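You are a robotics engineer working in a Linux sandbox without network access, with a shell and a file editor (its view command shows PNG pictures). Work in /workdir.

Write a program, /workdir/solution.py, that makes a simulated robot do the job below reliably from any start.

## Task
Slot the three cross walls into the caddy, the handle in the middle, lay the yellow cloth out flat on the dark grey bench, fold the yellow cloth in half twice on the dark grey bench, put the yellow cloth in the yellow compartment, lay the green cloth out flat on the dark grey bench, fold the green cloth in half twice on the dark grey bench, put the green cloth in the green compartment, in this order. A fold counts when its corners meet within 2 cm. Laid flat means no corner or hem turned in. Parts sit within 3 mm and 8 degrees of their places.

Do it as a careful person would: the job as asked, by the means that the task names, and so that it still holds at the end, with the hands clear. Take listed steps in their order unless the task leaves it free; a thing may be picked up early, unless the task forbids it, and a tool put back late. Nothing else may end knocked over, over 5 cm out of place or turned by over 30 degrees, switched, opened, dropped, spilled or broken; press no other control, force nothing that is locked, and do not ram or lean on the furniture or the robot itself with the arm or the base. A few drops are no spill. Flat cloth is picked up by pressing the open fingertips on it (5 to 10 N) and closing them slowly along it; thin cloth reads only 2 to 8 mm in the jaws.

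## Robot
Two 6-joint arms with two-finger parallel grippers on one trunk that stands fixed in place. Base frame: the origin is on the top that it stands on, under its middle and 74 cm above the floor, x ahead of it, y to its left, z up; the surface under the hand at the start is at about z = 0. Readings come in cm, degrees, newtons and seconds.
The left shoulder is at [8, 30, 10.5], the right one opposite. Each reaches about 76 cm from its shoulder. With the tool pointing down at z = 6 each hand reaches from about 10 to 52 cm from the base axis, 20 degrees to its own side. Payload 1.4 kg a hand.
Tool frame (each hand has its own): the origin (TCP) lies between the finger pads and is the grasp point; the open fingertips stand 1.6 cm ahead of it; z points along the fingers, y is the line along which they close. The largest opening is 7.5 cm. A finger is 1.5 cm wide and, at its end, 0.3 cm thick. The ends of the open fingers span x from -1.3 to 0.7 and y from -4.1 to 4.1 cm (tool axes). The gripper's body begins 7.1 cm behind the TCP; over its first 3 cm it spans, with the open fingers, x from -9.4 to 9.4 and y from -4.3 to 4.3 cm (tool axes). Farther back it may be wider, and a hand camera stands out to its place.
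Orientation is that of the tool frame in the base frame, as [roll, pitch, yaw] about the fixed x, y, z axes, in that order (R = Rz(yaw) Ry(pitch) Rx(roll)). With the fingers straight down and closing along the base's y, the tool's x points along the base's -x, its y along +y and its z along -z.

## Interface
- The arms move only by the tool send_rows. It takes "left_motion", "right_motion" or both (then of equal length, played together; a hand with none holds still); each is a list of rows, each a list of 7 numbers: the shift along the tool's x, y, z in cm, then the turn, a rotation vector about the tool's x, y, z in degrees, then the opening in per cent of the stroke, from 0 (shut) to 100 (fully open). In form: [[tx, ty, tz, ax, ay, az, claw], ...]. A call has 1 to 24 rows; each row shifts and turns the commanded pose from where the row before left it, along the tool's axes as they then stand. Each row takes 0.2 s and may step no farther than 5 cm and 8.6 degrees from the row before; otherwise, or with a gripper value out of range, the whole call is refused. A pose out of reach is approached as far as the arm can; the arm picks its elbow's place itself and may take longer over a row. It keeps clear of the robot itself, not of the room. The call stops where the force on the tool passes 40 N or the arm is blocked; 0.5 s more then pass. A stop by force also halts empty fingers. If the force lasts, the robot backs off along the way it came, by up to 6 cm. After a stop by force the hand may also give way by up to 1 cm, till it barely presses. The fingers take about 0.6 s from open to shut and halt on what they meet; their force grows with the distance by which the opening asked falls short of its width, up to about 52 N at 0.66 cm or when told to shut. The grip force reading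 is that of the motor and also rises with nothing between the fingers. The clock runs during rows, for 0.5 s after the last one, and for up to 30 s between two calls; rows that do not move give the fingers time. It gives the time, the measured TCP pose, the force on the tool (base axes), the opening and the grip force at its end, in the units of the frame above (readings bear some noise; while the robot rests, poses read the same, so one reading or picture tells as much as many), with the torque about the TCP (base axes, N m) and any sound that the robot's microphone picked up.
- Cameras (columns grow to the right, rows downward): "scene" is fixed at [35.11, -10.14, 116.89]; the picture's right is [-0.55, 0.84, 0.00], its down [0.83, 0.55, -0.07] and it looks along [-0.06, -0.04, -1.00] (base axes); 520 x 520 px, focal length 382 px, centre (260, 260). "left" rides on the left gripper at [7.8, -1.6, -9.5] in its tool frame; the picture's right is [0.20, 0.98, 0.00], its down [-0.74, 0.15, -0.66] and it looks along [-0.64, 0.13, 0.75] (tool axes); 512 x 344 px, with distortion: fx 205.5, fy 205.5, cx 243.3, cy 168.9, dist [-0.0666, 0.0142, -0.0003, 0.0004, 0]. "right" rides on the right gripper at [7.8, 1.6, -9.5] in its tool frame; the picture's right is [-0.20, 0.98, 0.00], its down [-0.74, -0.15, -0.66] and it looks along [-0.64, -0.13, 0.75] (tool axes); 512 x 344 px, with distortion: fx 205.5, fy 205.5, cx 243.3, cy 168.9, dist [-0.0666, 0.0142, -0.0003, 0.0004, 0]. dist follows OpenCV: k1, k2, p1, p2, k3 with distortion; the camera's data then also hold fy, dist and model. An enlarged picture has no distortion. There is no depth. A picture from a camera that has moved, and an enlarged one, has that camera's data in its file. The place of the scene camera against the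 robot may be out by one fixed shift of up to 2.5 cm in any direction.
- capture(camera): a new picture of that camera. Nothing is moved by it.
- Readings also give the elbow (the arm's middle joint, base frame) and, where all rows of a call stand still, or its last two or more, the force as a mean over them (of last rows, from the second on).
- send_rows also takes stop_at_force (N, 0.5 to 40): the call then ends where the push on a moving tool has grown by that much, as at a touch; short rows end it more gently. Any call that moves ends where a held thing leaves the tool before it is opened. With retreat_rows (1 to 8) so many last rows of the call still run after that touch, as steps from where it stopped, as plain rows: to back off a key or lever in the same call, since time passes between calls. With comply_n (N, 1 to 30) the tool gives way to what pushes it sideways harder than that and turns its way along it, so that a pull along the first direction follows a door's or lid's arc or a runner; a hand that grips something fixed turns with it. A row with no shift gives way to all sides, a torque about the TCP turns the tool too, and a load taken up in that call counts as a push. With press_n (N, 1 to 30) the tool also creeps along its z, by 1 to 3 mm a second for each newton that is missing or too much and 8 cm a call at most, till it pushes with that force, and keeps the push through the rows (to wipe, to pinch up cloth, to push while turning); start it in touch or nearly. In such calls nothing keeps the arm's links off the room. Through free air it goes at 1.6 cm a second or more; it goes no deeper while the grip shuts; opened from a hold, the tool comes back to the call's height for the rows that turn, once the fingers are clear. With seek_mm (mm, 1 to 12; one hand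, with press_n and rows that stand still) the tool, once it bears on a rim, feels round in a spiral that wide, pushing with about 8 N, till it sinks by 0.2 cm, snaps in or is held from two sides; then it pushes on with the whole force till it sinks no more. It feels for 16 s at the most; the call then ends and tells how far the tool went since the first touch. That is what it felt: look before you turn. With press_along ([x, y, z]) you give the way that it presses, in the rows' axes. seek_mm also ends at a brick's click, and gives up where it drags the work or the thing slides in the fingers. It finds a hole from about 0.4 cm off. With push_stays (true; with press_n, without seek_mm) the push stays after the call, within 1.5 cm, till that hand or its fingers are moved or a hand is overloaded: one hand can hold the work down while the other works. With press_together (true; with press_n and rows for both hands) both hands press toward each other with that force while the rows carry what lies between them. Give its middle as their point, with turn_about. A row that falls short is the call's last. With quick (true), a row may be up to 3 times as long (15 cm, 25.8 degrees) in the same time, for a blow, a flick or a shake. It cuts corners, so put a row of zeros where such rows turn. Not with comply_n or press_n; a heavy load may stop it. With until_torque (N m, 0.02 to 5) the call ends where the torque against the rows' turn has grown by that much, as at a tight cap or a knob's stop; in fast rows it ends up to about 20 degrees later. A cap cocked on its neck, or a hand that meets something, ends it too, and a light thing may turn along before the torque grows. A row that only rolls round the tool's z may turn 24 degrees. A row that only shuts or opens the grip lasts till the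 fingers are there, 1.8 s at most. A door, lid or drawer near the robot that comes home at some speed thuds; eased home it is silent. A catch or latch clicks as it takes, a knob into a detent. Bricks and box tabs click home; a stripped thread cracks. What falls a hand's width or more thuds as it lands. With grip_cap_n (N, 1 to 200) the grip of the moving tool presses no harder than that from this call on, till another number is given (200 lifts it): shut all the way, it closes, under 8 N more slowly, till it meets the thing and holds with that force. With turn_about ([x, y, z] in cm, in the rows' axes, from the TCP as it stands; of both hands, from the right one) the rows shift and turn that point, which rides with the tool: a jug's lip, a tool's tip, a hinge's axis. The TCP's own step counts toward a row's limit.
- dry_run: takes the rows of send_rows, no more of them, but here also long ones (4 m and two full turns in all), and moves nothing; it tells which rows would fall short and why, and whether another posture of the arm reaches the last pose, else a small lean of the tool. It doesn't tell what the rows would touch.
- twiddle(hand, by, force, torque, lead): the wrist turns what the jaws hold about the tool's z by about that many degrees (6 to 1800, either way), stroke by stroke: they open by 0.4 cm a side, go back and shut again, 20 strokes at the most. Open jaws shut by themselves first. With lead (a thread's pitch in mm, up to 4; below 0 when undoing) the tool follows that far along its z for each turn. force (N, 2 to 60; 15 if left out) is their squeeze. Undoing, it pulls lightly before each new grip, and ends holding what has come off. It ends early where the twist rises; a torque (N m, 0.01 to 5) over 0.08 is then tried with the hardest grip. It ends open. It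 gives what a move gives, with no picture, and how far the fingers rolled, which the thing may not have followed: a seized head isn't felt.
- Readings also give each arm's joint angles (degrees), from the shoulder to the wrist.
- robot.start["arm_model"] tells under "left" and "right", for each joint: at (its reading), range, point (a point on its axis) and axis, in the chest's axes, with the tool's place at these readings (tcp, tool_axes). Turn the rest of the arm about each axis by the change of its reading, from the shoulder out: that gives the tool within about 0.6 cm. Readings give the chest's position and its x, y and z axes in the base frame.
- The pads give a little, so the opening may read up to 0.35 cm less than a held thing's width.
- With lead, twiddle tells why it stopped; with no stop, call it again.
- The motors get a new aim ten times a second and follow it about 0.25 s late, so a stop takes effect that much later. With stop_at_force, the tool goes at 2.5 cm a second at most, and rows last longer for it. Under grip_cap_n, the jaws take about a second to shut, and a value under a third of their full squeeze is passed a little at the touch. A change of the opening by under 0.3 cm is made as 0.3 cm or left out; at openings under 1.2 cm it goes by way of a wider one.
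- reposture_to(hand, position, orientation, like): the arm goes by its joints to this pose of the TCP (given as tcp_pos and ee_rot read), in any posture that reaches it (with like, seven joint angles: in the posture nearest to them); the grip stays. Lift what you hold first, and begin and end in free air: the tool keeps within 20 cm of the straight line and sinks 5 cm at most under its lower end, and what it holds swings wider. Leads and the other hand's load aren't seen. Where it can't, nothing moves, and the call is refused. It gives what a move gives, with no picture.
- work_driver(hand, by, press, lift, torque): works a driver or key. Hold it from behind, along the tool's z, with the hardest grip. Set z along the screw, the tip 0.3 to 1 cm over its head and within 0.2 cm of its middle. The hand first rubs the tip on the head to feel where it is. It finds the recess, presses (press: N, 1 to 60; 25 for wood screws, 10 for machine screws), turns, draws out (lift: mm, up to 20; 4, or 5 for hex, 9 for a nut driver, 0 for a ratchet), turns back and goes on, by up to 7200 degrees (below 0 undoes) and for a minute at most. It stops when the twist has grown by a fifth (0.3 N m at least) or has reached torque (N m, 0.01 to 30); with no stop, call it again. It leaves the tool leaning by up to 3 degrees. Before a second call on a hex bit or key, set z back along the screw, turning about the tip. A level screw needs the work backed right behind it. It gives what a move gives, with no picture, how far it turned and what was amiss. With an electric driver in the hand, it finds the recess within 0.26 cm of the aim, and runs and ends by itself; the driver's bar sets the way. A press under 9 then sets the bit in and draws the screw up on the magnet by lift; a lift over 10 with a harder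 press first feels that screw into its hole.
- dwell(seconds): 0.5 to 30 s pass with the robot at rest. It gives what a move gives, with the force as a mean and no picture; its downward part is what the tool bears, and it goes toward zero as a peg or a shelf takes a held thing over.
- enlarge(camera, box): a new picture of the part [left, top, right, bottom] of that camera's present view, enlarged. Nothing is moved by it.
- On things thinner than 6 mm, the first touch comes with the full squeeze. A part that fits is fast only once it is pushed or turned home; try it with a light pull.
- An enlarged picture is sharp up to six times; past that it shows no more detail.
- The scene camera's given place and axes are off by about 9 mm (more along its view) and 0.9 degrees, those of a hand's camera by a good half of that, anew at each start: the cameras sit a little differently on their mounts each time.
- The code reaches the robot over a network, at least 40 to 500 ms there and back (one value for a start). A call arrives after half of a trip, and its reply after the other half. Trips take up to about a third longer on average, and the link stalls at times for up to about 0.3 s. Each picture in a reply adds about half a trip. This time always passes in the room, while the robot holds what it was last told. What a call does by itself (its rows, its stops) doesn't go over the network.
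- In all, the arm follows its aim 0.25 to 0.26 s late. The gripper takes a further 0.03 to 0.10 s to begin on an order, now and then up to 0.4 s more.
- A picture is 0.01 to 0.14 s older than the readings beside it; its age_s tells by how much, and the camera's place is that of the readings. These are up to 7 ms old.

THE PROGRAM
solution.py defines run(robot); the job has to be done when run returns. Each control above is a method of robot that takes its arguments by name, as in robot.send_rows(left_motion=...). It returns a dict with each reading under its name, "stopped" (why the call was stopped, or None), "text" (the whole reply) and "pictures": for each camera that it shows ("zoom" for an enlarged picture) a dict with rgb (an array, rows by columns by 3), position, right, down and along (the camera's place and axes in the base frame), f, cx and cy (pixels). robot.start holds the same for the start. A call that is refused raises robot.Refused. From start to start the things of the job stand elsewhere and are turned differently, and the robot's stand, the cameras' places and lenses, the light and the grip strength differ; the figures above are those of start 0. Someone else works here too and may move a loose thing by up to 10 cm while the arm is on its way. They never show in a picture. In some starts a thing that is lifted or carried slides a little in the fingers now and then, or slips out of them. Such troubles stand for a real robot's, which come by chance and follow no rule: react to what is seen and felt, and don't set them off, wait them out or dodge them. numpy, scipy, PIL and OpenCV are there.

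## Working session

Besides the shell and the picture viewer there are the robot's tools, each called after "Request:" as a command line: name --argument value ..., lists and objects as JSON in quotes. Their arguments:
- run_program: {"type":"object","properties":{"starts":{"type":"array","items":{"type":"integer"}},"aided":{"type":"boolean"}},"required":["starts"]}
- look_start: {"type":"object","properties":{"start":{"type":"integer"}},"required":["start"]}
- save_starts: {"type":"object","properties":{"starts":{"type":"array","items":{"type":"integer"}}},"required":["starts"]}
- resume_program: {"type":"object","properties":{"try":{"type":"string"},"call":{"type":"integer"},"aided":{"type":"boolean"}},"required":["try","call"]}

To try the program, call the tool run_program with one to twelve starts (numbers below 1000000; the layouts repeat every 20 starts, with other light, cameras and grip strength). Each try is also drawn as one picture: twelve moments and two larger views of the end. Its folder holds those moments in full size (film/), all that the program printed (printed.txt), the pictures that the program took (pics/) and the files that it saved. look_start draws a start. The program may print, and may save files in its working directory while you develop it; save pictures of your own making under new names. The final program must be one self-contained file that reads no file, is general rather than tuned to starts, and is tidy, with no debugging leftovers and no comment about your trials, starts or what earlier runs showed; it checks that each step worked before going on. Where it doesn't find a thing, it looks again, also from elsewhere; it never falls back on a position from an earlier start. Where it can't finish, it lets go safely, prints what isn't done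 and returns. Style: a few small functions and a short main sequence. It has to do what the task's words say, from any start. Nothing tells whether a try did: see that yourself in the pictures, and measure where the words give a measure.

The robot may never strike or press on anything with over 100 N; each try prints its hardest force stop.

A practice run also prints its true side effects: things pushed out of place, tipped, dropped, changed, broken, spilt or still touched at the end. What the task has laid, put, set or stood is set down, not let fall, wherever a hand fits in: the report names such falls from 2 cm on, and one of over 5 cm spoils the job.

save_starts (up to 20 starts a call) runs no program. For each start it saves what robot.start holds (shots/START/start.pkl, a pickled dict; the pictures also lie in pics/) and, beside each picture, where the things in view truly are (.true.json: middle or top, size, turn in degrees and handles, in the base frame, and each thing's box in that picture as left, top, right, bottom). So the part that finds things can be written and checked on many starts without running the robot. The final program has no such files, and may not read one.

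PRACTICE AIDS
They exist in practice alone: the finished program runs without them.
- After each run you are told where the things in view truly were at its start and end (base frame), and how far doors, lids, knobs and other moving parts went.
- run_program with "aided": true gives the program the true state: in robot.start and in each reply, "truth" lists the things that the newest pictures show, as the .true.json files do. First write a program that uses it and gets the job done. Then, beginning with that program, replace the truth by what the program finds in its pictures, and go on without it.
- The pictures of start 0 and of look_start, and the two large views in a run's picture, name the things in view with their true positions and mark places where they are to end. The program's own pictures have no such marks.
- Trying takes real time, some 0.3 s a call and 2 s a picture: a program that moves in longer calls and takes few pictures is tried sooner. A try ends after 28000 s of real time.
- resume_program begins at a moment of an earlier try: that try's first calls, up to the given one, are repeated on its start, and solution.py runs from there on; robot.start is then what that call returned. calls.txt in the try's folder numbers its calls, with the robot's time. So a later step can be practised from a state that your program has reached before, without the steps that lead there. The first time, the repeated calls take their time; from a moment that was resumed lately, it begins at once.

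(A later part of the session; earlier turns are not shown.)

```bash
cd /workdir; cat src/a_head.py src/b_arm.py src/c_view.py
```

```text
"""Slot the cross walls into the caddy, then fold both cloths twice and put each in its compartment.

Lengths are in cm and angles in degrees, in the robot's base frame.
"""
import contextlib
import copy
import itertools

import cv2
import numpy as np
from scipy import ndimage, optimize
from scipy.spatial.transform import Rotation

X, Y, UP = np.eye(3)


class Trouble(Exception):
    """A step that cannot be done or did not work."""


class Stopped(Trouble):
    """A move that the robot cut short."""


class Lost(Trouble):
    """A thing that is not where it was thought to be."""


class Slipped(Stopped):
    """A held thing left the fingers."""


def unit(v):
    return np.asarray(v, float) / max(np.linalg.norm(v), 1e-9)


def heading(deg):
    return np.array([np.cos(np.radians(deg)), np.sin(np.radians(deg)), 0.])


def bearing(v):
    return np.degrees(np.arctan2(v[1], v[0]))


def wrap(deg, period=360):
    return (deg + period / 2) % period - period / 2


def at(p, z=0.):
    return np.array([p[0], p[1], z], float)


def dist(p, q):
    return float(np.hypot(p[0] - q[0], p[1] - q[1]))


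def turn(vector):
    return Rotation.from_rotvec(vector, degrees=True).as_matrix()


def turn_of(matrix):
    return Rotation.from_matrix(matrix).as_rotvec(degrees=True)


def tool(yaw, lean=0.):
    """Tool axes with the fingers leaning by `lean` toward `yaw`, the camera behind them."""
    c, s = np.cos(np.radians(lean)), np.sin(np.radians(lean))
    ahead = heading(yaw)
    return np.column_stack([-c * ahead - s * UP, np.cross(UP, ahead), s * ahead - c * UP])


ORIGIN = np.zeros(3), np.eye(3)


def carried(pose, start, end):
    """Where a pose (point, axes) gets to when it rides along from pose `start` to pose `end`."""
    twist = end[1] @ start[1].T
    return end[0] + twist @ (pose[0] - start[0]), twist @ pose[1]


def raised(pose, by):
    return pose[0] + by * UP, pose[1]


class Placed:
    """Something with an `origin` and `axes`."""

    @property
    def pose(self):
        return self.origin, self.axes

    def placed(self, origin, axes):
        other = copy.copy(self)
        other.origin, other.axes = np.array(origin, float), axes
        return other

    def carried(self, start, end):
        return self.placed(*carried(self.pose, start, end))


# ---------------------------------------------------------------- arms

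LINKS = np.array([26.4, 25.22, 7.4])
SHOULDER, HAND, HAND_OFFSET, TIP, STROKE, ELBOW_BEND = 2., 16.63, 4.4, 1.6, 7.5, 13.77
JOINT_LOW = np.array([-145, -88, ELBOW_BEND, -88, -88, -118])
JOINT_HIGH = np.array([145, 118, 175, 88, 88, 118])
GIVE = np.array([.41, .41, .41, 3.3, 3.3, 3.3])  # degrees that a joint yields to 1 N cm per degree
SAG = np.array([[0, 0, 0], [.13, .08, .03], [0, .06, .02], [0, 0, .25], [0, 0, 0], [0, 0, 0]])


def link_angles(q):
    return np.radians([q[1], q[1] + q[2] - ELBOW_BEND, q[1] + q[2] + q[3]])


def forward(base, q):
    """The fingertip point and tool axes at these joint angles."""
    angles = link_angles(q)
    wrist = base + (SHOULDER + LINKS @ np.sin(angles)) * heading(q[0]) + LINKS @ np.cos(angles) * UP
    axes = turn(q[0] * UP) @ Rotation.from_euler('YXZ', [q[1] + q[2] + q[3], -q[4], q[5]], degrees=True).as_matrix()
    return wrist + axes @ [HAND_OFFSET, 0, HAND + TIP], axes


def inverse(base, tip, axes):
    """The joint angles for a pose; a point too far away gives a straight elbow."""
    upper, fore, link = LINKS
    z, wrist = axes[:, 2], tip - axes @ [HAND_OFFSET, 0, HAND + TIP] - base
    out = unit(at(wrist))
    pitch = np.arctan2(z @ out, z[2]) % (2 * np.pi)
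    a, b = wrist @ out - SHOULDER - link * np.sin(pitch), wrist[2] - link * np.cos(pitch)
    elbow = np.arccos(np.clip((a * a + b * b - upper ** 2 - fore ** 2) / (2 * upper * fore), -1, 1))
    shoulder = np.arctan2(a, b) - np.arctan2(fore * np.sin(elbow), upper + fore * np.cos(elbow))
    x = np.cos(pitch) * out - np.sin(pitch) * UP
    q = np.degrees([np.arctan2(out[1], out[0]), shoulder, elbow, pitch - shoulder - elbow,
                    np.arcsin(z[1] * out[0] - z[0] * out[1]), np.arctan2(-axes[:, 1] @ x, axes[:, 0] @ x)])
    return q + [0, 0, ELBOW_BEND, -ELBOW_BEND, 0, 0]


def trailing(q, side):
    """How far each joint stays behind its command: by its load, and by its friction in the way it turns."""
    reach = LINKS @ np.sin(link_angles(q))
    return (np.array([.12 * side, -.13 - .006 * reach, -.04, 0, .007 * q[4], .14 * side]),
            np.array([.33, .1 + .029 * reach, .92, .95, .95, .82]))


class Arm:
    """One arm. A pose is (fingertip point, tool axes) as it truly is, once `error` has been measured."""

    def __init__(self, robot, name):
        self.robot, self.name, self.reply = robot, name, robot.start
        self.side = 1 if name == 'left' else -1
        self.base = np.array([6., 30. * self.side, 10.5])
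        self.error = np.zeros(15)  # joint offsets, shift of the base, shift and turn of the camera
        self.opening, self.push = self.width, 0.  # push: the force with which it is to bear down
        self.eye = View(robot.start['pictures'][name]).carried(self.reading, ORIGIN)
        self.anchor()

    def read(self, what):
        return np.array(self.reply[f'{self.name}_{what}'])

    @property
    def width(self):
        return float(self.read('gripper_width'))

    @property
    def reading(self):
        axes = Rotation.from_euler('xyz', self.read('ee_rot'), degrees=True).as_matrix()
        return self.read('tcp_pos') + TIP * axes[:, 2], axes

    @property
    def pose(self):
        return self.true(self.reading)

    def true(self, reading):
        q = inverse(self.base, *reading)
        return forward(self.base + self.error[6:9], q + self.error[:6] + SAG @ np.sin(link_angles(q)))

    def joints(self, tip, axes):
        """What the joints read at a true pose."""
        q = inverse(self.base + self.error[6:9], tip, axes)
        return q - self.error[:6] - SAG @ np.sin(link_angles(q))

    def margin(self, tip, axes):
        """Degrees left to the nearest joint limit."""
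        q = self.joints(tip, axes)
        return min((q - JOINT_LOW).min(), (JOINT_HIGH - q).min(), q[2] - ELBOW_BEND - 10)

    def anchor(self):
        """Make the commanded pose a known one: the present pose."""
        tip, axes = self.command = self.reading
        self.aim, self.lead, self.push = self.pose, np.zeros(6), 0.
        try:
            self.reply = self.robot.reposture_to(
                hand=self.name, position=(tip - TIP * axes[:, 2]).tolist(),
                orientation=Rotation.from_matrix(axes).as_euler('xyz', degrees=True).tolist())
        except self.robot.Refused:
            pass

    def attitude(self, tip, axes):
        """The tool's lean outward, lean sideways and roll, as seen from the arm's base."""
        local = turn([0, -180, 0]) @ turn(-bearing(tip - self.base) * UP) @ axes
        return Rotation.from_matrix(local).as_euler('YXZ', degrees=True) * [-1, 1, 1]

    def reaching(self, tip, attitude):
        """The pose with this attitude, leant farther out and rolled back where the joints need it."""
        out, side, roll = attitude
        while out < 80:
            axes = turn(bearing(tip - self.base) * UP) @ Rotation.from_euler(
                'YXZ', [180 - out, side, roll], degrees=True).as_matrix()
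            q = self.joints(tip, axes)
            if abs(q[5]) > JOINT_HIGH[5] - 2 and abs(roll) > 1:
                roll -= np.sign(roll)
            elif q[3] > JOINT_HIGH[3] - 2 or q[2] < ELBOW_BEND + 12:
                out += .5
            elif self.margin(tip, axes) > 1.9:
                return tip, axes
            else:
                break
        raise Trouble(f'the {self.name} hand cannot reach {tip.round(1)}')

    def between(self, start, end, count):
        """Poses and openings along the straight line between two stops."""
        a, b = self.attitude(*start[:2]), self.attitude(*end[:2])
        return [(*self.reaching(start[0] + t * (end[0] - start[0]), a + t * (b - a)), start[2] + t * (end[2] - start[2]))
                for t in np.arange(1, count + 1) / count]

    def row(self, q):
        """The row that takes the commanded pose to these joint readings."""
        (p, a), (r, b) = self.command, forward(self.base, np.clip(q, JOINT_LOW + .5, JOINT_HIGH - .5))
        self.command = r, b
        shift = a.T @ (r - TIP * b[:, 2] - p + TIP * a[:, 2])
        return [*shift.round(5).tolist(), *turn_of(a.T @ b).round(5).tolist(), float(np.clip(100 * self.opening / STROKE, 0, 100))]

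    def rows(self, poses):
        """Rows through the poses; each joint is led by its dead band in the way it turns."""
        rows, last = [], self.joints(*self.aim)
        for tip, axes, self.opening in poses:
            q = self.joints(tip, axes)
            load, band = trailing(q, self.side)
            self.lead = self.lead + np.clip(np.clip(self.lead + 8 * (q - last), -band, band) - self.lead, -1, 1)
            rise = np.array([forward(self.base, q + step)[0][2] - forward(self.base, q - step)[0][2] for step in np.eye(6) / 2])
            rows.append(self.row(q + load + self.lead - self.push * GIVE * rise))
            last, self.aim = q, (tip, axes)
        return rows

    def move(self, *stops, **how):
        drive({self: stops}, **how)

    def route(self, tip, axes, height, opening=None):
        """Stops that lead up to `height`, round the arm's base and down to the pose."""
        start = self.aim[0]
        ends = np.array([[dist(p, self.base), bearing(p - self.base), *self.attitude(p, a)]
                         for p, a in (self.aim, (tip, axes))])
        stops = [(at(start, max(start[2], height)),)]
        for t in np.linspace(0, 1, max(4, int(np.ptp(ends[:, 1]) / 20)))[1:]:
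            radius, angle, *attitude = ends[0] + t * (ends[1] - ends[0])
            z = max(height, start[2] + t * (tip[2] - start[2]))
            stops.append((*self.reaching(at(self.base + radius * heading(angle), z), attitude), opening))
        return stops + [(tip, axes)]


def send(rows, grip_cap_n=200, **options):
    """Play rows for one arm or both; a stop leaves the commanded pose unknown, so it is set anew."""
    arms = list(rows)
    for i in range(0, len(rows[arms[0]]), 24):
        reply = arms[0].robot.send_rows(**{a.name + '_motion': rows[a][i:i + 24] for a in arms}, grip_cap_n=grip_cap_n, **options)
        for arm in arms:
            arm.reply = reply
        if reply['stopped'] or 'out of reach' in reply['text']:
            arrived = not reply['stopped'] and all(len(rows[a]) <= i + 24 and np.linalg.norm(a.pose[0] - a.aim[0]) < 1.5 for a in arms)
            for arm in arms:
                arm.opening = rows[arm][-1 if arrived else i][6] * STROKE / 100
                arm.anchor()
            if arrived:
                return
            why = str(reply['stopped'] or 'a pose was out of reach')
            raise (Slipped if 'left the tool' in why else Stopped)(why)


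def drive(plans, step=3.4, spin=6., grip=2.5, **options):
    """Move arms together through stops (tip, axes, opening); None keeps what was before."""
    paths = {arm: [(*arm.aim, arm.opening)] for arm in plans}
    for stops in itertools.zip_longest(*plans.values(), fillvalue=()):
        ends = {arm: tuple(old if new is None else new for old, new in zip(paths[arm][-1], (*stop, None, None, None)))
                for arm, stop in zip(plans, stops)}
        count = 1
        while True:
            legs = {arm: arm.between(paths[arm][-1], ends[arm], count) for arm in plans}
            need = max(max(np.linalg.norm(b[0] - a[0]) / step, np.linalg.norm(turn_of(a[1].T @ b[1])) / spin,
                           abs(b[2] - a[2]) / grip)
                       for arm in plans for a, b in zip(paths[arm][-1:] + legs[arm], legs[arm]))
            if need <= 1.001 or count > 150:
                break
            count = int(np.ceil(count * need - .001))
        for arm in plans:
            paths[arm] += legs[arm]
    send({arm: arm.rows(paths[arm][1:]) for arm in plans}, **options)


def settle(*arms, within=.15, tries=3):
    """Work the arms, in free air, up to the poses they were aimed at."""
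    for _ in range(tries):
        rows = {}
        for arm in arms:
            off, twist = arm.aim[0] - arm.pose[0], turn_of(arm.aim[1] @ arm.pose[1].T)
            if np.linalg.norm(off) < within and np.linalg.norm(twist) < 4 * within:
                continue
            goal, now, start = arm.joints(*arm.aim), arm.joints(*arm.pose), inverse(arm.base, *arm.command)
            load, band = trailing(goal, arm.side)
            lag, way = start - now - load, np.sign(goal - now)
            arm.lead = np.where(abs(goal - now) > .12, way * np.clip(way * lag, band, 2.2 * band), .5 * lag)
            rows[arm] = [arm.row(start + t * (goal + load + arm.lead - start)) for t in (.5, 1, 1)]
        if not rows:
            return
        send(rows)


# ---------------------------------------------------------------- cameras


class View(Placed):
    """A picture and its camera."""

    def __init__(self, picture):
        self.rgb = np.ascontiguousarray(picture['rgb'], np.uint8)
        self.origin = np.array(picture['position'], float)
        self.axes = Rotation.from_matrix(np.column_stack([picture[k] for k in ('right', 'down', 'along')])).as_matrix()
        self.focal = np.array([picture['f'], picture.get('fy', picture['f'])], float)
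        self.centre = np.array([picture['cx'], picture['cy']], float) - .5
        self.lens = np.array(picture.get('dist', np.zeros(5)), float)
        self.size = np.array(self.rgb.shape[1::-1])

    def bend(self, q):
        """Lens distortion of normalised picture points."""
        k1, k2, p1, p2, k3 = self.lens
        x, y = q[..., 0], q[..., 1]
        r = np.minimum(x * x + y * y, 4)
        return np.stack([x * k + 2 * p1 * x * y + p2 * (r + 2 * x * x), y * k + p1 * (r + 2 * y * y) + 2 * p2 * x * y], -1)

    def pixels(self, points):
        local = (np.asarray(points) - self.origin) @ self.axes
        return self.centre + self.focal * self.bend(local[..., :2] / np.maximum(local[..., 2:], 1e-3))

    def rays(self, pixels):
        goal = q = (np.asarray(pixels) - self.centre) / self.focal
        for _ in range(12):
            q = q + goal - self.bend(q)
        return np.concatenate([q, np.ones_like(q[..., :1])], -1) @ self.axes.T

    def ground(self, pixels, z=0.):
        rays = self.rays(pixels)
        return self.origin + rays * (z - self.origin[2]) / rays[..., 2:]

    def holds(self, pixels, border=1):
        return ((pixels >= border) & (pixels <= self.size - 1 - border)).all(-1)

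    def sample(self, points, image=None):
        """The colours (or the values of `image`) seen at a two-dimensional array of points."""
        pixels = np.clip(self.pixels(points), -9, 9999).astype(np.float32)
        return cv2.remap(self.rgb if image is None else image, pixels[..., 0], pixels[..., 1], cv2.INTER_LINEAR)


def true_eye(arm):
    """The hand's camera as it truly sits on the tool."""
    return arm.eye.carried(ORIGIN, (arm.error[9:12], turn(arm.error[12:])))


def reading_of(arm, view):
    """What the arm read when its camera took this picture."""
    return carried(ORIGIN, arm.eye.pose, view.pose)


def mounted(arm, view):
    """A hand camera's picture, with the camera where it truly was."""
    return view.placed(*true_eye(arm).carried(ORIGIN, arm.true(reading_of(arm, view))).pose)


def capture(robot, camera):
    return View(robot.capture(camera=camera)['pictures'][camera])


def enlarge(robot, camera, view, points):
    """A new picture of the part of `view` that holds the points."""
    pixels = view.pixels(points).reshape(-1, 2)
    half = np.clip((np.ptp(pixels, axis=0) / view.size).max() / 2, 1 / 12, 1 / 2) * view.size
    middle = np.clip((pixels.min(0) + pixels.max(0)) / 2, half, view.size - half)
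    box = [int(round(v)) for v in (*(middle - half), *(middle + half))]
    return View(robot.enlarge(camera=camera, box=box)['pictures']['zoom'])


def look(arm, points=None):
    """A new picture from the hand, enlarged round the points."""
    if points is None:
        return mounted(arm, capture(arm.robot, arm.name))
    eye = true_eye(arm).carried(ORIGIN, arm.pose)
    return enlarge(arm.robot, arm.name, eye, points).carried(arm.eye.carried(ORIGIN, arm.reading).pose, eye.pose)


def viewpoint(arm, points, merit, leans=(10, 25, 40), clear=0.):
    """A pose on the arm's own side from which its camera shows the points, along a line of sight of high `merit`."""
    middle, found = points.mean(0), []
    for radius, angle, height in itertools.product(range(20, 51, 5), range(-110, 111, 10), (11, 18)):
        tip = at(arm.base + radius * heading(angle), height)
        if tip[1] * arm.side < 11 or dist(tip, (0, 0)) < 22 or min(dist(tip, p) for p in points) < clear:
            continue
        for lean, skew in itertools.product(leans, (-50, -25, 0, 25, 50)):
            pose = tip, tool(bearing(middle - tip) + skew, lean)
            view = arm.eye.carried(ORIGIN, pose)
            pixels, way = view.pixels(points), middle - view.origin
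            shown = view.holds(pixels, 10) & (pixels[:, 1] < np.clip(abs(pixels[:, 0] - view.centre[0]) + 90, 125, 230))
            if dist(view.origin, arm.base) > 13:
                found.append((shown.mean() + merit(unit(way)) - np.linalg.norm(way) / 100, len(found), pose))
    return next(pose for _, _, pose in sorted(found, reverse=True) if arm.margin(*pose) > 6)
```

```bash
cd /workdir; cat src/h_cloth.py | head -420
```

```text
# ---------------------------------------------------------------- seeing the cloths

SIDE, CELL = 28.2, .2
DIAGONALS = np.array([[1, 1, 0], [-1, 1, 0], [-1, -1, 0], [1, -1, 0.]])


class Patch(Placed):
    """A cloth's outline, with the rectangle round it, whose x lies within 45 degrees of `toward`."""

    def __init__(self, grid, mask, toward):
        points = self.points = grid[mask] * [1, 1, 0]
        self.area, self.depths = len(points) * CELL ** 2, CELL * ndimage.distance_transform_edt(mask)[mask]
        middle, _, angle = cv2.minAreaRect(np.float32(points[:, :2]))
        self.angle = toward + wrap(angle - toward, 90)
        self.origin, self.axes = at(middle), turn(self.angle * UP)
        local = (points - self.origin) @ self.axes
        self.size = np.ptp(local, axis=0)[:2] + CELL
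        reach = local @ DIAGONALS.T
        self.corners = np.array([points[r > r.max() - CELL].mean(0) for r in reach.T]) + CELL / 2 * DIAGONALS @ self.axes.T

    @property
    def sides(self):
        return np.linalg.norm(self.corners - np.roll(self.corners, 1, 0), axis=1)

    def filled(self, tip, radius):
        """The share of a disc round this point that the cloth covers: a quarter at a corner."""
        return (np.linalg.norm(self.points - tip, axis=1) < radius).sum() * CELL ** 2 / (np.pi * radius ** 2)

    def lies_flat(self, slack=1.):
        """Whether the outline lacks no more than `slack` of a side, and none of its corners is cut off."""
        return (self.area > (SIDE - .6 * slack) ** 2 and self.sides.min() > SIDE - slack
                and max(self.filled(corner, 2.5) for corner in self.corners) < .38)

    def neighbours(self):
        """The two neighbouring tips that look most like corners of the cloth, the left one first as seen from its middle."""
        hull, found = cv2.approxPolyDP(cv2.convexHull(np.float32(self.points[:, :2])), .8, True)[:, 0], []
        for left, right in itertools.permutations(map(at, hull), 2):
            outward, span = unit(np.cross(left - right, UP)), dist(left, right)
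            beyond = ((self.points - left) @ outward > 0).mean()
            blunt = sum(max(self.filled(tip, 5) - .26, 0) for tip in (left, right))
            found.append((blunt + beyond - .2 * outward[0] * self.area / SIDE ** 2 - min(span, SIDE) / 200
                          + max(13 - span, span - 30, 0), len(found), left, right))
        return min(found)[2:]


def cloth_patch(cell, view, colour, toward, least=40):
    """The largest patch of this colour on the bench, or None."""
    grid = ground_grid((-25, -102), (62, 2), CELL, .15)
    mask = view.sample(grid, tints(view)[colour]) > .5
    for body in (cell.caddy, cell.rest):
        mask &= ~within((grid - body.origin) @ body.axes, *(body.high.max(0)[:2] + 1.2)).astype(bool)
    labels, _ = ndimage.label(ndimage.binary_opening(mask, iterations=2))
    sizes = np.bincount(labels.ravel(), minlength=2)[1:]
    if sizes.max() * CELL ** 2 < least:
        return None
    return Patch(grid, ndimage.binary_fill_holes(labels == 1 + sizes.argmax()), toward)


def see_cloth(cell, colour, expected, toward=0.):
    """The cloth from above, with the arms out of the way of the place where it is expected."""
    for _ in range(4):
        aside = expected[1] < -42
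        cell.stand_aside(*((35, -5, 36) if aside else ()))
        view = cell.overhead(None if aside else expected + 24 * DIAGONALS)
        patch = cloth_patch(cell, view, colour, toward) or cloth_patch(cell, cell.overhead(), colour, toward)
        if patch is None:
            expected = at([30, -85 - expected[1]])
        elif (patch.origin[1] < -42) == aside and (aside or dist(patch.origin, expected) < 9):
            note(f'  see {colour} at {patch.origin[:2]} {patch.angle:.1f} size {patch.size} area {patch.area:.0f} sides {patch.sides} fill {A(*[patch.filled(c, 2.5) for c in patch.corners])} {true_cloth(cell, colour, patch)}')  # dev
            keep_patch(view, patch)  # dev
            return patch
        else:
            expected = patch.origin
    raise Trouble(f'the {colour} cloth was not found')


def sight_hem(cell, view, colour, corner, outward, inward, inset, doubt=2.5):
    """The point of the hem at `inset` from this corner, as a hand's picture shows it; as expected where it is hidden."""
    expected = corner + inset * inward
    grid = ground_grid(np.minimum(corner, expected) - doubt - 1, np.maximum(corner, expected) + doubt + 1, .1, .2)
    labels, _ = ndimage.label(ndimage.binary_opening(view.sample(grid, tints(view)[colour]) > .5))
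    points = grid[labels == 1 + np.argmax(np.bincount(labels.ravel(), minlength=2)[1:])] * [1, 1, 0]
    if len(points) < 100:
        raise Lost(f'the {colour} cloth is not where it was')
    reach = points @ unit(outward - inward)
    tip = points[reach > reach.max() - .15].mean(0)
    band = points[abs((points - tip) @ inward - inset) < .5]
    found = tip + inset * inward + max((band - tip) @ outward, default=9) * outward
    ring = np.array([p + .5 * heading(a) for p in (tip, found) for a in range(0, 360, 45)])
    hidden = any((body.cast(view.origin, ring - view.origin)[0] < 1).any() for body in (cell.caddy, *cell.screens()))
    im = view.rgb.copy(); [cv2.circle(im, tuple(int(x) for x in view.pixels(p + .2 * UP)), 3, (255, 0, 255), 1) for p in (tip, found)]; keep_image(im, 's')  # dev
    note(f'   hem {(found - expected)[:2]} hidden {hidden} held {view.holds(view.pixels(ring)).all()}')  # dev
    if hidden or not view.holds(view.pixels(ring)).all():
        return expected
    return found if dist(tip, corner) < doubt and dist(found, expected) < doubt + inset else expected


# ---------------------------------------------------------------- handling the cloths

PRESS, HELD, GENTLE = 8., .1, 3


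def bear(arms, force):
    """Let the hands, which touch the bench, bear straight down with this force."""
    rows = {arm: [] for arm in arms}
    for arm in arms:
        for arm.push in np.linspace(arm.push, force, 5)[1:]:
            rows[arm] += arm.rows([(*arm.aim, arm.opening)])
    send(rows)


def pin(arm, pose, opening=0., force=6.):
    """Hold cloth down with the fingertips."""
    arm.move(*arm.route(*raised(pose, 2), 9, opening))
    arm.move(pose, step=.7)
    bear([arm], force)


def unpin(arm, *stops):
    bear([arm], 0)
    arm.move((at(arm.pose[0], 6),), *stops, step=2.5)


def press(spots, force=PRESS):
    """Bring open fingertips down on the bench at a pose for each arm, till both fingers of each hand bear."""
    drive({arm: [raised(pose, 1.5)] for arm, pose in spots.items()}, step=2)
    settle(*spots, within=.15, tries=2)
    drive({arm: [pose] for arm, pose in spots.items()}, step=.5)
    for arm in spots: log(arm, 'touch')  # dev
    bear(spots, force)
    rolls, last = dict.fromkeys(spots, 1.2), dict.fromkeys(spots, 0.)
    for _ in range(6):
        plans = {}
        for arm in spots:
            (tip, axes), axis = arm.aim, unit(np.cross(UP, arm.aim[1][:, 1]))
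            moment, lack = arm.read('moment') @ axis, force - arm.read('wrist_force')[2]
            log(arm, f'level {moment:.2f} push {arm.push:.1f}')  # dev
            roll = np.sign(moment) * (abs(moment) > .016 * arm.opening and rolls[arm] > .4)
            rolls[arm] /= 2 if roll * last[arm] < 0 else 1
            if roll or lack > 2.5:
                arm.push = min(arm.push + np.clip(lack / 3, 0, 1.5), force + 5)
                plans[arm], last[arm] = [(tip - .03 * UP, turn(roll * rolls[arm] * axis) @ axes)], roll or last[arm]
        if not plans:
            break
        drive(plans)


def pinch(spots, way, opening, force=PRESS, least=HELD, stack=0.):
    """Gather cloth between pressed fingertips. Along `way` one finger sweeps while the other pins; with none, both sweep.
    Cloth that reads thinner than `least` lacks a layer, and is spread out again."""
    press(spots, force)
    aims = {arm: arm.aim for arm in spots}

    def sweep(*widths, speed=.35, **how):
        for _ in range(3):
            try:
                return drive({arm: [(tip + (opening - max(width, 1)) / 2 * way,
                                     turn(np.degrees(stack / max(width, 2) - stack / opening) * np.cross(way, UP)) @ axes, width)
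                                    for width in widths] for arm, (tip, axes) in aims.items()}, step=.5, grip=speed, **how)
            except Slipped:
                for arm in spots:
                    arm.opening = min(arm.opening, arm.width)
                bear(spots, force)
                widths = widths[-1:]

    sweep(*np.linspace(opening, 1.3, 4)[1:])
    sweep(0, speed=STROKE, grip_cap_n=GENTLE)
    sweep(0)
    for arm in spots: log(arm, 'pinched')  # dev
    held, thickness = {arm: (at(arm.pose[0], tip[2]), axes) for arm, (tip, axes) in spots.items()}, min(arm.width for arm in spots)
    bear(spots, 0)
    if thickness < least or min(arm.width for arm in spots) < HELD:
        tr('missed', spots)  # dev
        bear(spots, PRESS / 2)
        sweep(opening, speed=.7)
        bear(spots, 0)
        raise Lost('the fingers did not get all the layers')
    return held


def take_hems(cell, colour, corners, way, inset, depth, **how):
    """Pinch up `depth` of the hem from which `way` leads into the cloth. Each arm has a corner and tool axes that face in from it."""
    inward, opening = {arm: unit(np.cross(axes[:, 1], UP)) for arm, (_, axes) in corners.items()}, depth + .7

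    def over(arm, along, height):
        corner, axes = corners[arm]
        return arm.reaching(corner + along * inward[arm] + height * UP, arm.attitude(corner, axes))

    drive({arm: arm.route(*over(arm, inset - 5, 8), 10, opening) for arm in corners})
    drive({arm: [over(arm, inset - 1.3, 5.5)] for arm in corners})
    hems = {arm: sight_hem(cell, look(arm), colour, corner, -way, inward[arm], inset) for arm, (corner, _) in corners.items()}
    tr('before')  # dev
    held = pinch({arm: (hems[arm] + (depth - opening / 2) * way + (.05 + .6 * axes[:, 2] @ inward[arm]) * UP, axes)
                  for arm, (_, axes) in corners.items()}, way, opening, **how)
    tr('pinched', corners)  # dev
    return held


def haul(plans, **how):
    """Move hands that hold cloth; layers that settle in the fingers stop the robot, which then goes on."""
    for _ in range(4):
        try:
            drive(plans, **how)
            plans = dict.fromkeys(plans, [])
        except Slipped:
            arm, stops = next(iter(plans.items()))
            nearest = int(np.argmin([np.linalg.norm(stop[0] - arm.aim[0]) for stop in stops]))
            plans = {arm: stops[nearest:] for arm, stops in plans.items()}
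        if min(arm.width for arm in plans) < HELD:
            break
        if not any(plans.values()):
            return
    raise Slipped('the cloth is not in the fingers')


def along(spots, way, *steps):
    """Stops for each arm from its pose: so far along `way`, so high, and with the fingertips trailing by so many degrees."""
    return {arm: [(tip + ahead * way + height * UP, turn(tilt * np.cross(UP, way)) @ axes, *opening)
                  for ahead, height, tilt, *opening in steps] for arm, (tip, axes) in spots.items()}


def iron(hems, way):
    """Sweep a finger of each hand out to a pose on the hem, low enough to unroll it, and press it flat."""
    drive(along(hems, way, (-1.5, 1.5, -5), (.2, 1.5, -5)), step=.7)
    drive(along(hems, way, (.8, .6, -5), (.8, .3, -5)), step=.3)
    bear(hems, PRESS)
    send({arm: [arm.row(inverse(arm.base, *arm.command))] * 5 for arm in hems})
    bear(hems, 0)
    drive(along(hems, way, (.8, 4.5, -5)), step=1.5)


def lay_hems(hems, way, depth, tilt=18):
    """Let go of hems that are held low, `depth` short of their poses, and smooth them out to there."""
    drive(along(hems, way, (1 - depth, 1.8, tilt, 3)), grip=.8)
    iron(hems, way)


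def trail(patch, grip, path):
    """How far a cloth turns that is drawn along `path` by the point `grip`, given from its middle."""
    turned = 0.
    for step in np.diff(path, axis=0):
        turned += np.degrees(np.cross(turn(turned * UP) @ grip, step)[2] / (patch.size @ patch.size / 14 + grip @ grip))
    return turned


def drag(arm, path, by=0.):
    """Draw cloth along the path under shut fingertips, which turn by this angle on the way."""
    yaw = bearing(path.mean(0) - arm.base)
    poses = [arm.reaching(p, arm.attitude(p, tool(yaw + turned))) for p, turned in zip(path, np.linspace(-by / 2, by / 2, len(path)))]
    pin(arm, poses[0], force=4)
    arm.move(*poses[1:], step=1.8)
    unpin(arm)


def slide(cell, patch, goal):
    """Draw the cloth to the goal, by the point that turns it square on the way."""
    way, found = unit(goal - patch.origin), []
    inner = patch.points[patch.depths > min(3, .7 * patch.depths.max())]
    for grip, quarter in itertools.product(np.unique(inner.round(), axis=0) - patch.origin, (-90, 0, 90)):
        by = quarter - wrap(patch.angle, 90)
        path = np.linspace(patch.origin + grip, goal + turn(by * UP) @ grip, 10)
        if abs(by) < 60 and all(19 < dist(p, cell.right.base) < 58 for p in path):
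            found.append((abs(trail(patch, grip, path) - by) + abs(by) / 5 - grip @ way + 20 * max(3 - grip @ way, 0), len(found), path, by))
    if not found:
        raise Trouble('the cloth is out of reach')
    note(f' slide {patch.origin} -> {goal} by {min(found)[3]:.0f} cost {min(found)[0]:.0f} path {min(found)[2][[0, -1], :2].ravel()}')  # dev
    drag(cell.right, *min(found)[2:])


def tug(cell, patch):
    """Draw the slack out of the cloth's shortest side, by its corner that is farther from the arm."""
    side = patch.sides.argmin()
    other, tip = sorted(patch.corners[[side - 1, side]], key=lambda corner: dist(corner, cell.right.base))
    outward = unit(tip - patch.origin)
    note(f' tug {tip}')  # dev
    drag(cell.right, tip - 4 * outward + np.outer([0, 1.6], unit(tip - other) + outward))


def swivel(cell, patch, goal, by):
    """Turn a cloth by this angle and bring it to the goal, under two pressed fingertips."""
    arm = cell.right
    yaw = patch.angle + 90 * round((bearing(patch.origin - arm.base) - by / 2 - patch.angle) / 90)
    arm.move(*arm.route(patch.origin + 3 * UP, tool(yaw), 9, STROKE))
    press({arm: (patch.origin + .1 * UP, tool(yaw))})
    (start, axes), more = arm.aim, by * 1.04
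    arm.move((at([(start[0] + goal[0]) / 2, min(start[1], goal[1])], start[2]), turn(.8 * more * UP) @ axes),
             (at(goal, start[2]), turn(more * UP) @ axes), step=1.2, spin=3)
    log(arm, f'swivelled {by:.0f}')  # dev
    unpin(arm)


def bring(cell, colour, patch, goal, angle, slack=2.):
    """Bring a folded cloth to the goal, with its outline's x at this angle; gives its outline there."""
    for _ in range(5):
        if dist(patch.origin, goal) < slack and abs(patch.angle - angle) < 4 * slack:
            break
        by = np.clip(angle - patch.angle, -110, 110)
        swivel(cell, patch, goal, by)
        patch = see_cloth(cell, colour, goal, patch.angle + by)
    return patch


# ---------------------------------------------------------------- laying flat, folding and putting away


def spread(cell, colour, patch):
    """Take the cloth by two neighbouring corners, draw it taut, lift it till it hangs and lay it down trailing."""
    arms, (left, right) = cell.arms, patch.neighbours()
    angle, place = bearing(np.cross(left - right, UP)), at([cell.right.base[0] + 37, cell.caddy.origin[1] - 29])
    note(f' spread {left} {right} angle {angle:.0f}'); DEV['F'] = (place, 0); keep_patch(DEV['view'], patch, [left, right])  # dev
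    if abs(angle) > 15 or dist((left + right) / 2, place) > 5:
        by = np.clip(-angle, -100, 100)
        return swivel(cell, patch, place - turn(-angle * UP) @ ((left + right) / 2 - patch.origin), by)

    def line(x, span, lean):
        return {arm: (place + [x, arm.side * span / 2, 0], tool(-90 * arm.side, lean + 5 * arm.side)) for arm in arms}

    corners = {arm: (corner, tool(angle - 90 * arm.side, 30 + 5 * arm.side)) for arm, corner in zip(arms, (left, right))}
    held = take_hems(cell, colour, corners, -heading(angle), 2.2, 3.4 if patch.area > .55 * SIDE ** 2 else 5.2)
    haul(along(held, -X, (0, 4, 0)), step=1.4)
    for span in np.arange(min(dist(*[tip for tip, _ in held.values()]), SIDE - 4) - 1, SIDE - 1, 1.5):
        haul(along(line(-2, span, 30), -X, (0, 8, 0)), step=1.4)
        taut = dist(*[arm.pose[0] for arm in arms])
        note(f'   span {span:.1f} taut {taut:.1f} w {[a.width for a in arms]}')  # dev
        if taut < span - 1:
            break
    haul(along(line(0, taut - .6, 30), -X, (-5, 20, 10), (-9, 30, 18)), step=2)
    tr('hung', arms); keep_image(cell.overhead().rgb, 'h')  # dev
    haul(along(line(3, taut - .6, 25), -X, (-3, 25.5, 18), (2, 23, 18), (13, 12, 15)), step=1.5)
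    haul(along(line(-23.5, taut, 10), -X, (-5.3, 2.5, 12), (-3.3, 1.5, 12)), step=1.)
    lay_hems(line(-23.5, taut, 10), -X, 3.3, 12)
    drive(along(line(-23.5, taut + 6, 10), -X, (-10, 11, 0)), step=2.5)


def work_place(cell):
    """Where the cloths are folded: beside the caddy, in reach of both hands."""
    return at([cell.right.base[0] + 26.5, cell.caddy.origin[1] - 17.5 - SIDE / 2])


def lay_flat(cell, colour):
    """Bring the cloth, flat and square, to the work place."""
    goal, expected, tugs = work_place(cell), at([25, -62]), 0
    for _ in range(14):
        patch = see_cloth(cell, colour, expected)
        expected = goal if patch.origin[0] > goal[0] - 6 or patch.origin[1] > -36 else at([goal[0], patch.origin[1] + 4])
        try:
            if dist(patch.origin, goal) > (6 if patch.lies_flat(2) else 11):
                slide(cell, patch, expected)
            elif patch.area > .8 * SIDE ** 2 and not patch.lies_flat(1.7) and tugs < 3:
                tugs += 1
                tug(cell, patch)
            elif not patch.lies_flat(2.3):
                tugs = 0
                spread(cell, colour, patch)
            elif dist(patch.origin, goal) > 2 or abs(patch.angle) > 7:
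                swivel(cell, patch, goal, -patch.angle)
            else:
                return patch
        except (Lost, Stopped) as trouble:
            note('RETRY lay_flat', repr(trouble))  # dev
            cell.let_go()
    raise Trouble(f'the {colour} cloth could not be laid flat')


def fold_once(cell, colour, patch):
    """Pinch up the cloth's middle line at both ends, lift it till the halves hang together, and lay them down."""
    arms, way, opening = cell.arms, patch.axes[:, 0], 5.
    inward = {arm: -arm.side * patch.axes[:, 1] for arm in arms}
    sides = dict(zip(arms, (patch.corners[[1, 0]], patch.corners[[2, 3]])))
    spots = {arm: (sides[arm].mean(0), tool(patch.angle - 90, lean)) for arm, lean in zip(arms, (20, 8))}

    def ends(arm, corners):
        view = look(arm)
        return [sight_hem(cell, view, colour, corner, end * way, inward[arm], .3) for corner, end in zip(corners, (-1, 1))]

    drive({arm: arm.route(*raised(spot, 9), 10, opening) for arm, spot in spots.items()})
    for arm in arms:
        spots[arm] = np.mean(ends(arm, sides[arm]), 0) + 1.7 * inward[arm] + .1 * UP, spots[arm][1]
    DEV['F'] = (patch.origin, patch.angle + 180); tr('before')  # dev
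    held = {arm: (tip - .3 * inward[arm], axes) for arm, (tip, axes) in pinch(spots, 0 * way, opening).items()}
    tr('pinched', arms[:1])  # dev
    hang = (SIDE - opening) / 2
    haul(along(held, way, (0, 4, 0), (0, 8, 0), (-3, hang + 1.5, 0), (-12, hang + 3, 5)), step=1.4)
    tr('hung', arms[:1])  # dev
    haul(along(held, way, (-10, hang + .8, 10), (-5.5, hang - .8, 16), (-1.5, hang - 3, 20), (3.5, 3, 20), (5.5, .8, 20)), step=1.2)
    drive(along(held, way, (6.7, 1.2, 20, 3)), grip=.8)
    drive(along({arm: (tip - inward[arm], axes) for arm, (tip, axes) in held.items()}, way, (6.4, 7, 10), (0, 10, 5)), step=2)
    strip = see_cloth(cell, colour, patch.origin, patch.angle + 180)
    tr('done')  # dev
    return strip


def take_end(cell, colour, strip, inset):
    """Pinch up the strip's right end near its two corners, while the left hand pins the other end."""
    way, inward = -strip.axes[:, 1], -strip.axes[:, 0]
    pin(cell.left, (strip.corners[3] + 2.5 * inward - 2 * way + .1 * UP, tool(bearing(-way), 20)))
    try:
        return take_hems(cell, colour, {cell.right: (strip.corners[0], tool(bearing(inward), 5))}, way, inset, PAR['depth'],
                         force=11, least=.26, stack=.15)[cell.right]
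    finally:
        unpin(cell.left)
        cell.stand_aside(right=None)


def fold_twice(cell, colour, patch):
    """Carry the strip's right end over and lay it on the left end, corners on corners."""
    arm, inset, short = cell.right, 4., 3.1
    for attempt in itertools.count():
        patch = bring(cell, colour, patch, work_place(cell), 180, 4)
        DEV['F'] = (patch.origin, patch.angle + 90)  # dev
        try:
            start, axes = take_end(cell, colour, patch, inset)
            break
        except Lost:
            note('RETRY twice')  # dev
            if attempt == 3:
                raise
            patch = see_cloth(cell, colour, work_place(cell), 180)
```

```bash
cd /workdir; sed -n 420,520p src/h_cloth.py; cat src/z_dev.py; cat an7.py; cat an16.py; cat ov.sh lg.sh
```

```text
            patch = see_cloth(cell, colour, work_place(cell), 180)
    way, inward, corner = -patch.axes[:, 1], -patch.axes[:, 0], patch.corners[3]
    run = dist(start, corner + inset * inward) - 4.9
    rise = [(run * (1 - np.cos(np.pi * part)) / 2, .42 * run * np.sin(np.pi * part), 18 * part) for part in (.14, .28, .4, .5)]
    haul(along({arm: (start, axes)}, way, *rise), step=1.4)
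    for doubt, steps in zip((6, 2.5, 1.5), (*PATHS[PAR['path']], [(-short, 1.5, 18)])):
        with contextlib.suppress(Lost):
            corner = sight_hem(cell, look(arm), colour, corner, way, inward, .3, doubt) - .3 * inward
        tr(f'sight{doubt}')  # dev
        hem = {arm: (corner + (inset + .25) * inward, axes)}
        haul(along(hem, way, *steps), step=1.2)
    tr('down', [arm])  # dev
    lay_hems(hem, way, short)
    edge = {arm: (corner + 1.5 * inward, axes)}
    drive(along(edge, way, (-7, 4.5, 0), (-7, 1.5, 0)), step=1.5)
    iron(edge, way)
    arm.move((corner - 10 * way + inward + 11 * UP,), step=2.5)
    packet = see_cloth(cell, colour, patch.origin + 7 * way, bearing(-way))
    tr('done')  # dev
    return packet


PATHS = dict(low=([(-10.8, 6.5, 18), (-8.3, 4, 18)], [(-5, 2.5, 18), (-3.6, 1.8, 18)]),
             mid=([(-10.6, 8.3, 18), (-7.6, 6.2, 18)], [(-5.6, 4, 18), (-3.6, 2.3, 18)]),
             arc=([(-10, 9, 18), (-7, 7.3, 18)], [(-5, 5.3, 18), (-3.6, 2.8, 18)]))


def blade(yaw, lean):
    """Tool axes with the fingers leaning toward `yaw`, one above the other."""
    return tool(yaw, lean) @ turn(-90 * UP)


def scoop(cell, patch, depth):
    """Push the cloth, fold first, onto the left hand's lower finger, and grip all its layers."""
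    left, right, wide, gap = *cell.arms, 3.2, 1.7
    way, fold, axes = patch.axes[:, 0], patch.corners[[0, 3]].mean(0), blade(patch.angle + 180, 55)

    def jaws(height, opening):
        return fold + gap * way + height * UP - (opening / 2 + .3) * axes[:, 1], axes, opening

    left.move(*left.route(*jaws(1.5, wide)[:2], 14, wide))
    settle(left, tries=2)
    left.move(jaws(0, wide), step=.4)
    bear([left], 3); log(left, 'down'); tr('before')  # dev
    pin(right, (fold - 5 * way + .3 * UP, tool(patch.angle, 15)), STROKE, 5)
    right.move((right.aim[0] + (gap + depth) * way,), step=.5); log(right, 'pushed'); tr('under', [left])  # dev
    unpin(right, (fold - 12 * way + 12 * UP,))
    bear([left], 0)
    left.move(jaws(.3, 0), (), grip=1)
    log(left, 'gripped'); tr('pinched', [left])  # dev
    if left.width < HELD:
        raise Lost('the fingers did not get the cloth')


def draw_in(cell, middle, yaw):
    """Draw the held cloth over the side of the caddy into the compartment round `middle`."""
    arm, way, end = cell.left, heading(yaw + 90), 5.2
    path = [(middle + ahead * way + height * UP, blade(yaw - 90, lean))
            for ahead, height, lean in ((-19, 11, 40), (-12, 13, 30), (end - 7.5, 10, 30), (end - 3.5, 6.5, 30), (end, 2.6, 30))]
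    haul({arm: [raised(arm.aim, 3), *path[:3]]}, step=1.4, spin=4)
    DEV['F'] = (middle, yaw + 90)  # dev
    haul({arm: path[3:]}, step=1.2, spin=4)
    tip, axes = arm.aim
    arm.move((tip - .5 * axes[:, 1], axes, 1.8), (tip - .5 * axes[:, 1] - 6 * axes[:, 2],), grip=.8, step=1)
    arm.move((at(arm.aim[0], 13),), step=2)


def put_in(cell, colour, patch):
    """Turn the cloth's fold toward its compartment and put it in."""
    cell.find_caddy()
    middle, yaw = cell.caddy.point((1 if colour == 'yellow' else -1) * PITCH / 2, 0, 0), wrap(bearing(cell.caddy.axes[:, 0]), 180)
    place = at([cell.right.base[0] + 24, cell.caddy.origin[1] - 31])
    for attempt in range(3):
        patch = bring(cell, colour, patch, place, yaw + 90)
        DEV['F'] = (patch.origin, patch.angle)  # dev
        try:
            scoop(cell, patch, PAR['depth'] + .7 * attempt)
            draw_in(cell, middle, yaw)
        except (Lost, Stopped) as trouble:
            note('RETRY put_in', repr(trouble))  # dev
            cell.let_go()
        cell.stand_aside()
        keep_image(cell.overhead(cell.caddy.corners()).rgb, 'e'); tr('done')  # dev
        patch = cloth_patch(cell, cell.overhead(place + 26 * DIAGONALS), colour, yaw + 90, 8)
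        if patch is None:
            return
        if patch.area < .2 * SIDE ** 2:
            break
    raise Trouble(f'the {colour} cloth did not go into its compartment')
import time, pickle, builtins, traceback
np.set_printoptions(precision=2, suppress=True, linewidth=200)
T0=time.time(); DEV={'n':0,'truth':{},'t':0,'calls':0}
def note(*a): builtins.print(*a,file=open('log.txt','a'))
def A(*v): return np.array(v,float)
class Spy:
    def __init__(s,robot): s.r=robot; s.start=robot.start; s.Refused=robot.Refused; s.see(robot.start)
    def see(s,r):
        if r.get('truth') is not None and r.get('pictures'):
            DEV['truth']=r['truth']
            for t in r['truth']:
                if t['name'] in ('cloth caddy','wall rest'):
                    now=np.r_[t['centre'][:2],t['yaw']]; old=DEV.setdefault(t['name'],now)
                    if dist(now,old)>.45 or abs(wrap(now[2]-old[2]))>1.5: note('   SHIFT',t['name'],old,now,'call',DEV['calls']); DEV[t['name']]=now
        DEV['t']=r.get('t',DEV['t'])
    def __getattr__(s,k):
        def f(**kw):
            DEV['calls']+=1
            r=getattr(s.r,k)(**kw); s.see(r)
            if r.get('stopped'): note('   STOP',DEV['calls'],str(r['stopped'])[:150])
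            if 'out of reach' in r.get('text',''): note('   TEXT',DEV['calls'],[l[:500] for l in r['text'].split('\n') if 'reach' in l])
            return r
        return f
def log(a,what=''):
    p,R=a.pose
    note(f"  {what} {a.name[0]} t={DEV['t']} c={DEV['calls']} real={time.time()-T0:.0f} tip={p} d={p-a.aim[0]} dR={turn_of(R@a.aim[1].T).round(1)} F={a.read('wrist_force')} w={a.width}")
def things(name): return [t for t in DEV['truth'] if t['name']==name]
def true_wall(cell,goal):
    W=things('end wall')+things('handle wall'); C=things('cloth caddy')
    if not W or not C: return None
    w=min(W,key=lambda t:dist(t['centre'],goal.origin)); c=C[0]; R=turn(wrap(c['yaw']-90,180)*UP)
    d=(A(*w['centre'])-at(c['centre']))@R; d[0]=wrap(d[0],PITCH); d[2]-=.5+w['size'][2]/2
    return f"{d} yaw {wrap(w['yaw']-c['yaw'],180):.0f} tilt {w['tilt']} z {w['foot_top_z']} caddy {c['centre'][:2]} {c['yaw']}"
def keep_image(im,tag=''):
    DEV['n']+=1; cv2.imwrite(f"k{DEV['n']:03d}_{DEV['calls']}{tag}.jpg",np.ascontiguousarray(im[...,::-1]))
def keep(v,bodies,others=()):
    im=v.rgb.copy()
    for b in bodies:
        for u in outline(v,b,list(others),.4)[1]:
            x,y=u.round().astype(int); im[y,x]=(255,0,255)
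    keep_image(im)
def safe(f,*a,**k):
    try: return f(*a,**k)
    except Trouble as e: note('   TROUBLE',e)
def true_cloth(cell,colour,patch=None):
    T=things(colour+' cloth'); C=things('cloth caddy') or [DEV.get('cad')]
    if not T: return 'unseen'
    c=DEV['cad']=C[0]; t=T[0]
    P=np.array([carried((A(*p),np.eye(3)),(at(c['centre']),turn(wrap(c['yaw']-90,180)*UP)),cell.caddy.pose)[0] for p in t['own_corners']])
    D=sorted(np.linalg.norm(a-b) for a,b in itertools.combinations(P,2))
    s=f"TRUE open {t['lies_open']} top {t['top_z']} d {A(*D).round(1)} corners {' '.join(str(p.round(1)) for p in P)}"
    if patch is not None and D[0]>20: s+=f" err {A(*[min(dist(p,q) for p in P) for q in patch.corners]).round(1)}"
    return s
PAR={}
def keep_patch(v,patch,marks=None):
    DEV['view']=v; g=ground_grid(patch.origin-22,patch.origin+22,.11)[::-1,::-1]; im=v.sample(g)
    if marks is None and patch.size.max()<18: cv2.imwrite(f"p{DEV['n']+1:03d}.png",v.sample(patch.origin+ground_grid((-10,-10),(10,10),.07,.5)@patch.axes.T)[...,::-1])
    for c in patch.corners if marks is None else marks: cv2.circle(im,tuple(int(x) for x in ((g[0,0]-c)[1::-1]/.11)),3,(255,0,255),1)
    keep_image(im,'c' if marks is None else 'n')
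class _P(pickle.Pickler):
    def persistent_id(s,o):
        if isinstance(o,type) and globals().get(o.__name__) is o: return o.__name__
        if isinstance(o,Spy): return 'ROBOT'
def _new(c): return c.__new__(c)
class _P2(_P):
    def reducer_override(s,o):
        if not isinstance(o,type) and globals().get(type(o).__name__) is type(o): return (object.__new__,(type(o),),o.__dict__)
        return NotImplemented
def mark(cell,name,**extra):
    note(f"## {name} call {DEV['calls']+DEV.get('base',0)} t={DEV['t']}")
    with open(f'cp_{name}.pkl','wb') as f: _P2(f).dump((cell,extra,DEV['calls']+DEV.get('base',0),DEV.get('cad')))
def restore(robot,run,name):
    spy=Spy(robot)
    class U(pickle.Unpickler):
        def persistent_load(s,k): return spy if k=='ROBOT' else globals()[k]
    import glob
    cell,extra,DEV['base'],DEV['cad']=U(open(f'/workdir/runs/{run}/cp_{name}.pkl','rb')).load()
    for a in cell.arms: a.__dict__.setdefault('push',0.)
    DEV["cell"]=cell; return cell,extra
def true_corners(cell,colour):
    T=things(colour+' cloth'); C=things('cloth caddy') or [DEV.get('cad')]
    if not T: return None
    c=DEV['cad']=C[0]
    return np.array([carried((A(*p),np.eye(3)),(at(c['centre']),turn(wrap(c['yaw']-90,180)*UP)),cell.caddy.pose)[0] for p in T[0]['own_corners']])
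def zoom(arm,tag):
    p=arm.pose[0]; keep_image(look(arm,np.array([p+A(x,y,z) for x in (-7,7) for y in (-4,4) for z in (-3,3)])).rgb,tag)
def tr(tag,arms=(),close=False):
    import json
    frame=DEV['F']
    cell=DEV['cell']; colour=DEV['colour']
    for a in arms:
        if close and len(arms)>1: zoom(a,tag[:2]+a.name[0])
        else: keep_image(look(a).rgb,tag[:2]+a.name[0])
    if not things(colour+' cloth') or (not arms and tag in ('ironed',)): cell.overhead()
    P=true_corners(cell,colour)
    if P is None: return note('  ',tag,'unseen')
    T=turn(frame[1]*UP); P=(P-at(frame[0]))@T
    D=sorted(np.linalg.norm(a-b) for a,b in itertools.combinations(P,2))
    note(f"   {tag:8s} w {A(*[a.width for a in cell.arms])} d {A(*D).round(1)} P {' '.join(str(p.round(1)) for p in P)}")
    d=dict(tag=tag,stage=DEV.get('stage'),colour=colour,par=dict(PAR),n=DEV['n'],P=P,tips=[(a.pose[0]-at(frame[0]))@T for a in cell.arms],w=[a.width for a in cell.arms],top=things(colour+' cloth')[0]['top_z'])
    open('rec.jsonl','a').write(json.dumps(d,default=lambda o:np.round(o,2).tolist())+'\n')
def resume(robot,runs):
    import glob,re
    t=robot.start['t']; c=[]
    for r in runs:
        for f in glob.glob(f'/workdir/runs/{r}_start*/log.txt'):
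            for m in re.finditer(r'^## (\S+) call (\d+) t=(\S+)',open(f).read(),re.M): c.append((abs(float(m[3])-t),f.split('/')[-2],m[1]))
    _,run,name=min(c); note('resumed',run,name,t,_)
    cell,extra=restore(robot,run,name); DEV['colour']='green' if 'green' in name else 'yellow'
    return cell,extra,run,name
from an3 import *
run=sys.argv[1]; stage=sys.argv[2]; tags=sys.argv[3].split(','); keys=sys.argv[4].split(',') if len(sys.argv)>4 else []
for st,c,sg,g in load(run):
    if sg!=stage or tags[0] not in g: continue
    par=g[tags[0]]['par']; line=f"{st:>2s}{c[0]} "+' '.join(f'{par[k]}' for k in keys if k in par)
    for t in tags:
        if t not in g: continue
        P=g[t]['P']; line+=f" |{t[:3]} w{g[t]['w'][1]:.2f}"
        if t==tags[0]: line+=f" ({P[0,0]:5.1f})"; P0=P
        elif t=='pinched': line+=f" ({P[0,0]-P0[0,0]:4.1f})"
        line+=''.join(f" {P[i,0]-P[0,0]:4.1f},{P[i,1]-P[0,1]:4.1f}" for i in (3,1,2))
        line+=f" m{max(np.linalg.norm(a-b) for a in P for b in P):.1f}"
    print(line)
from an3 import *
for run in sys.argv[1].split(','):
  for st,c,sg,g in load(run):
    if sg!='twice' or 'done' not in g: continue
    B,P,D,E=[g[k]['P'] for k in ('before','pinched','down','done')]; T=np.array(g['down']['tips'])[1]; T0=np.array(g['pinched']['tips'])[1]
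    near=np.argsort(B[:,0])[:2]; far=np.argsort(B[:,0])[2:]; N=D[near].mean(0)
    print(f"{st}{c[0]} depth {B[far,0].mean()-T0[0]:.1f} in {T0[1]-B[far,1].mean():.1f} nearmove {s((D-P)[near,:2].mean(0))} tip {s(T-N)} held {s(D[far[0]]-T)} {s(D[far[1]]-T)} | end {s(E[far[0]]-N)} {s(E[far[1]]-N)} near {s(E[near].mean(0)-N)}")
for d in runs/$1_start*; do echo "-- ${d#*start} stuck $(grep -c stuck $d/log.txt) $(grep -E "RETRY|TROUBLE|Error|TEXT| tug| spread" $d/log.txt | cut -c1-${2:-110} | tr '\n' ';') $(grep '^## ' $d/log.txt | tail -1)"; done
# lg.sh RUN STARTS PATTERN [WIDTH]
for s in $2; do echo "--- $s"; grep -v "^  File\|^    [a-z~^]\|^      *[~^]\|Traceback" runs/$1_start$s/log.txt | grep -- "$3" | sed 's/ real=[0-9]*//; s/  */ /g; s/\[ /[/g; s/ \]/]/g' | cut -c1-${4:-200}; done
```

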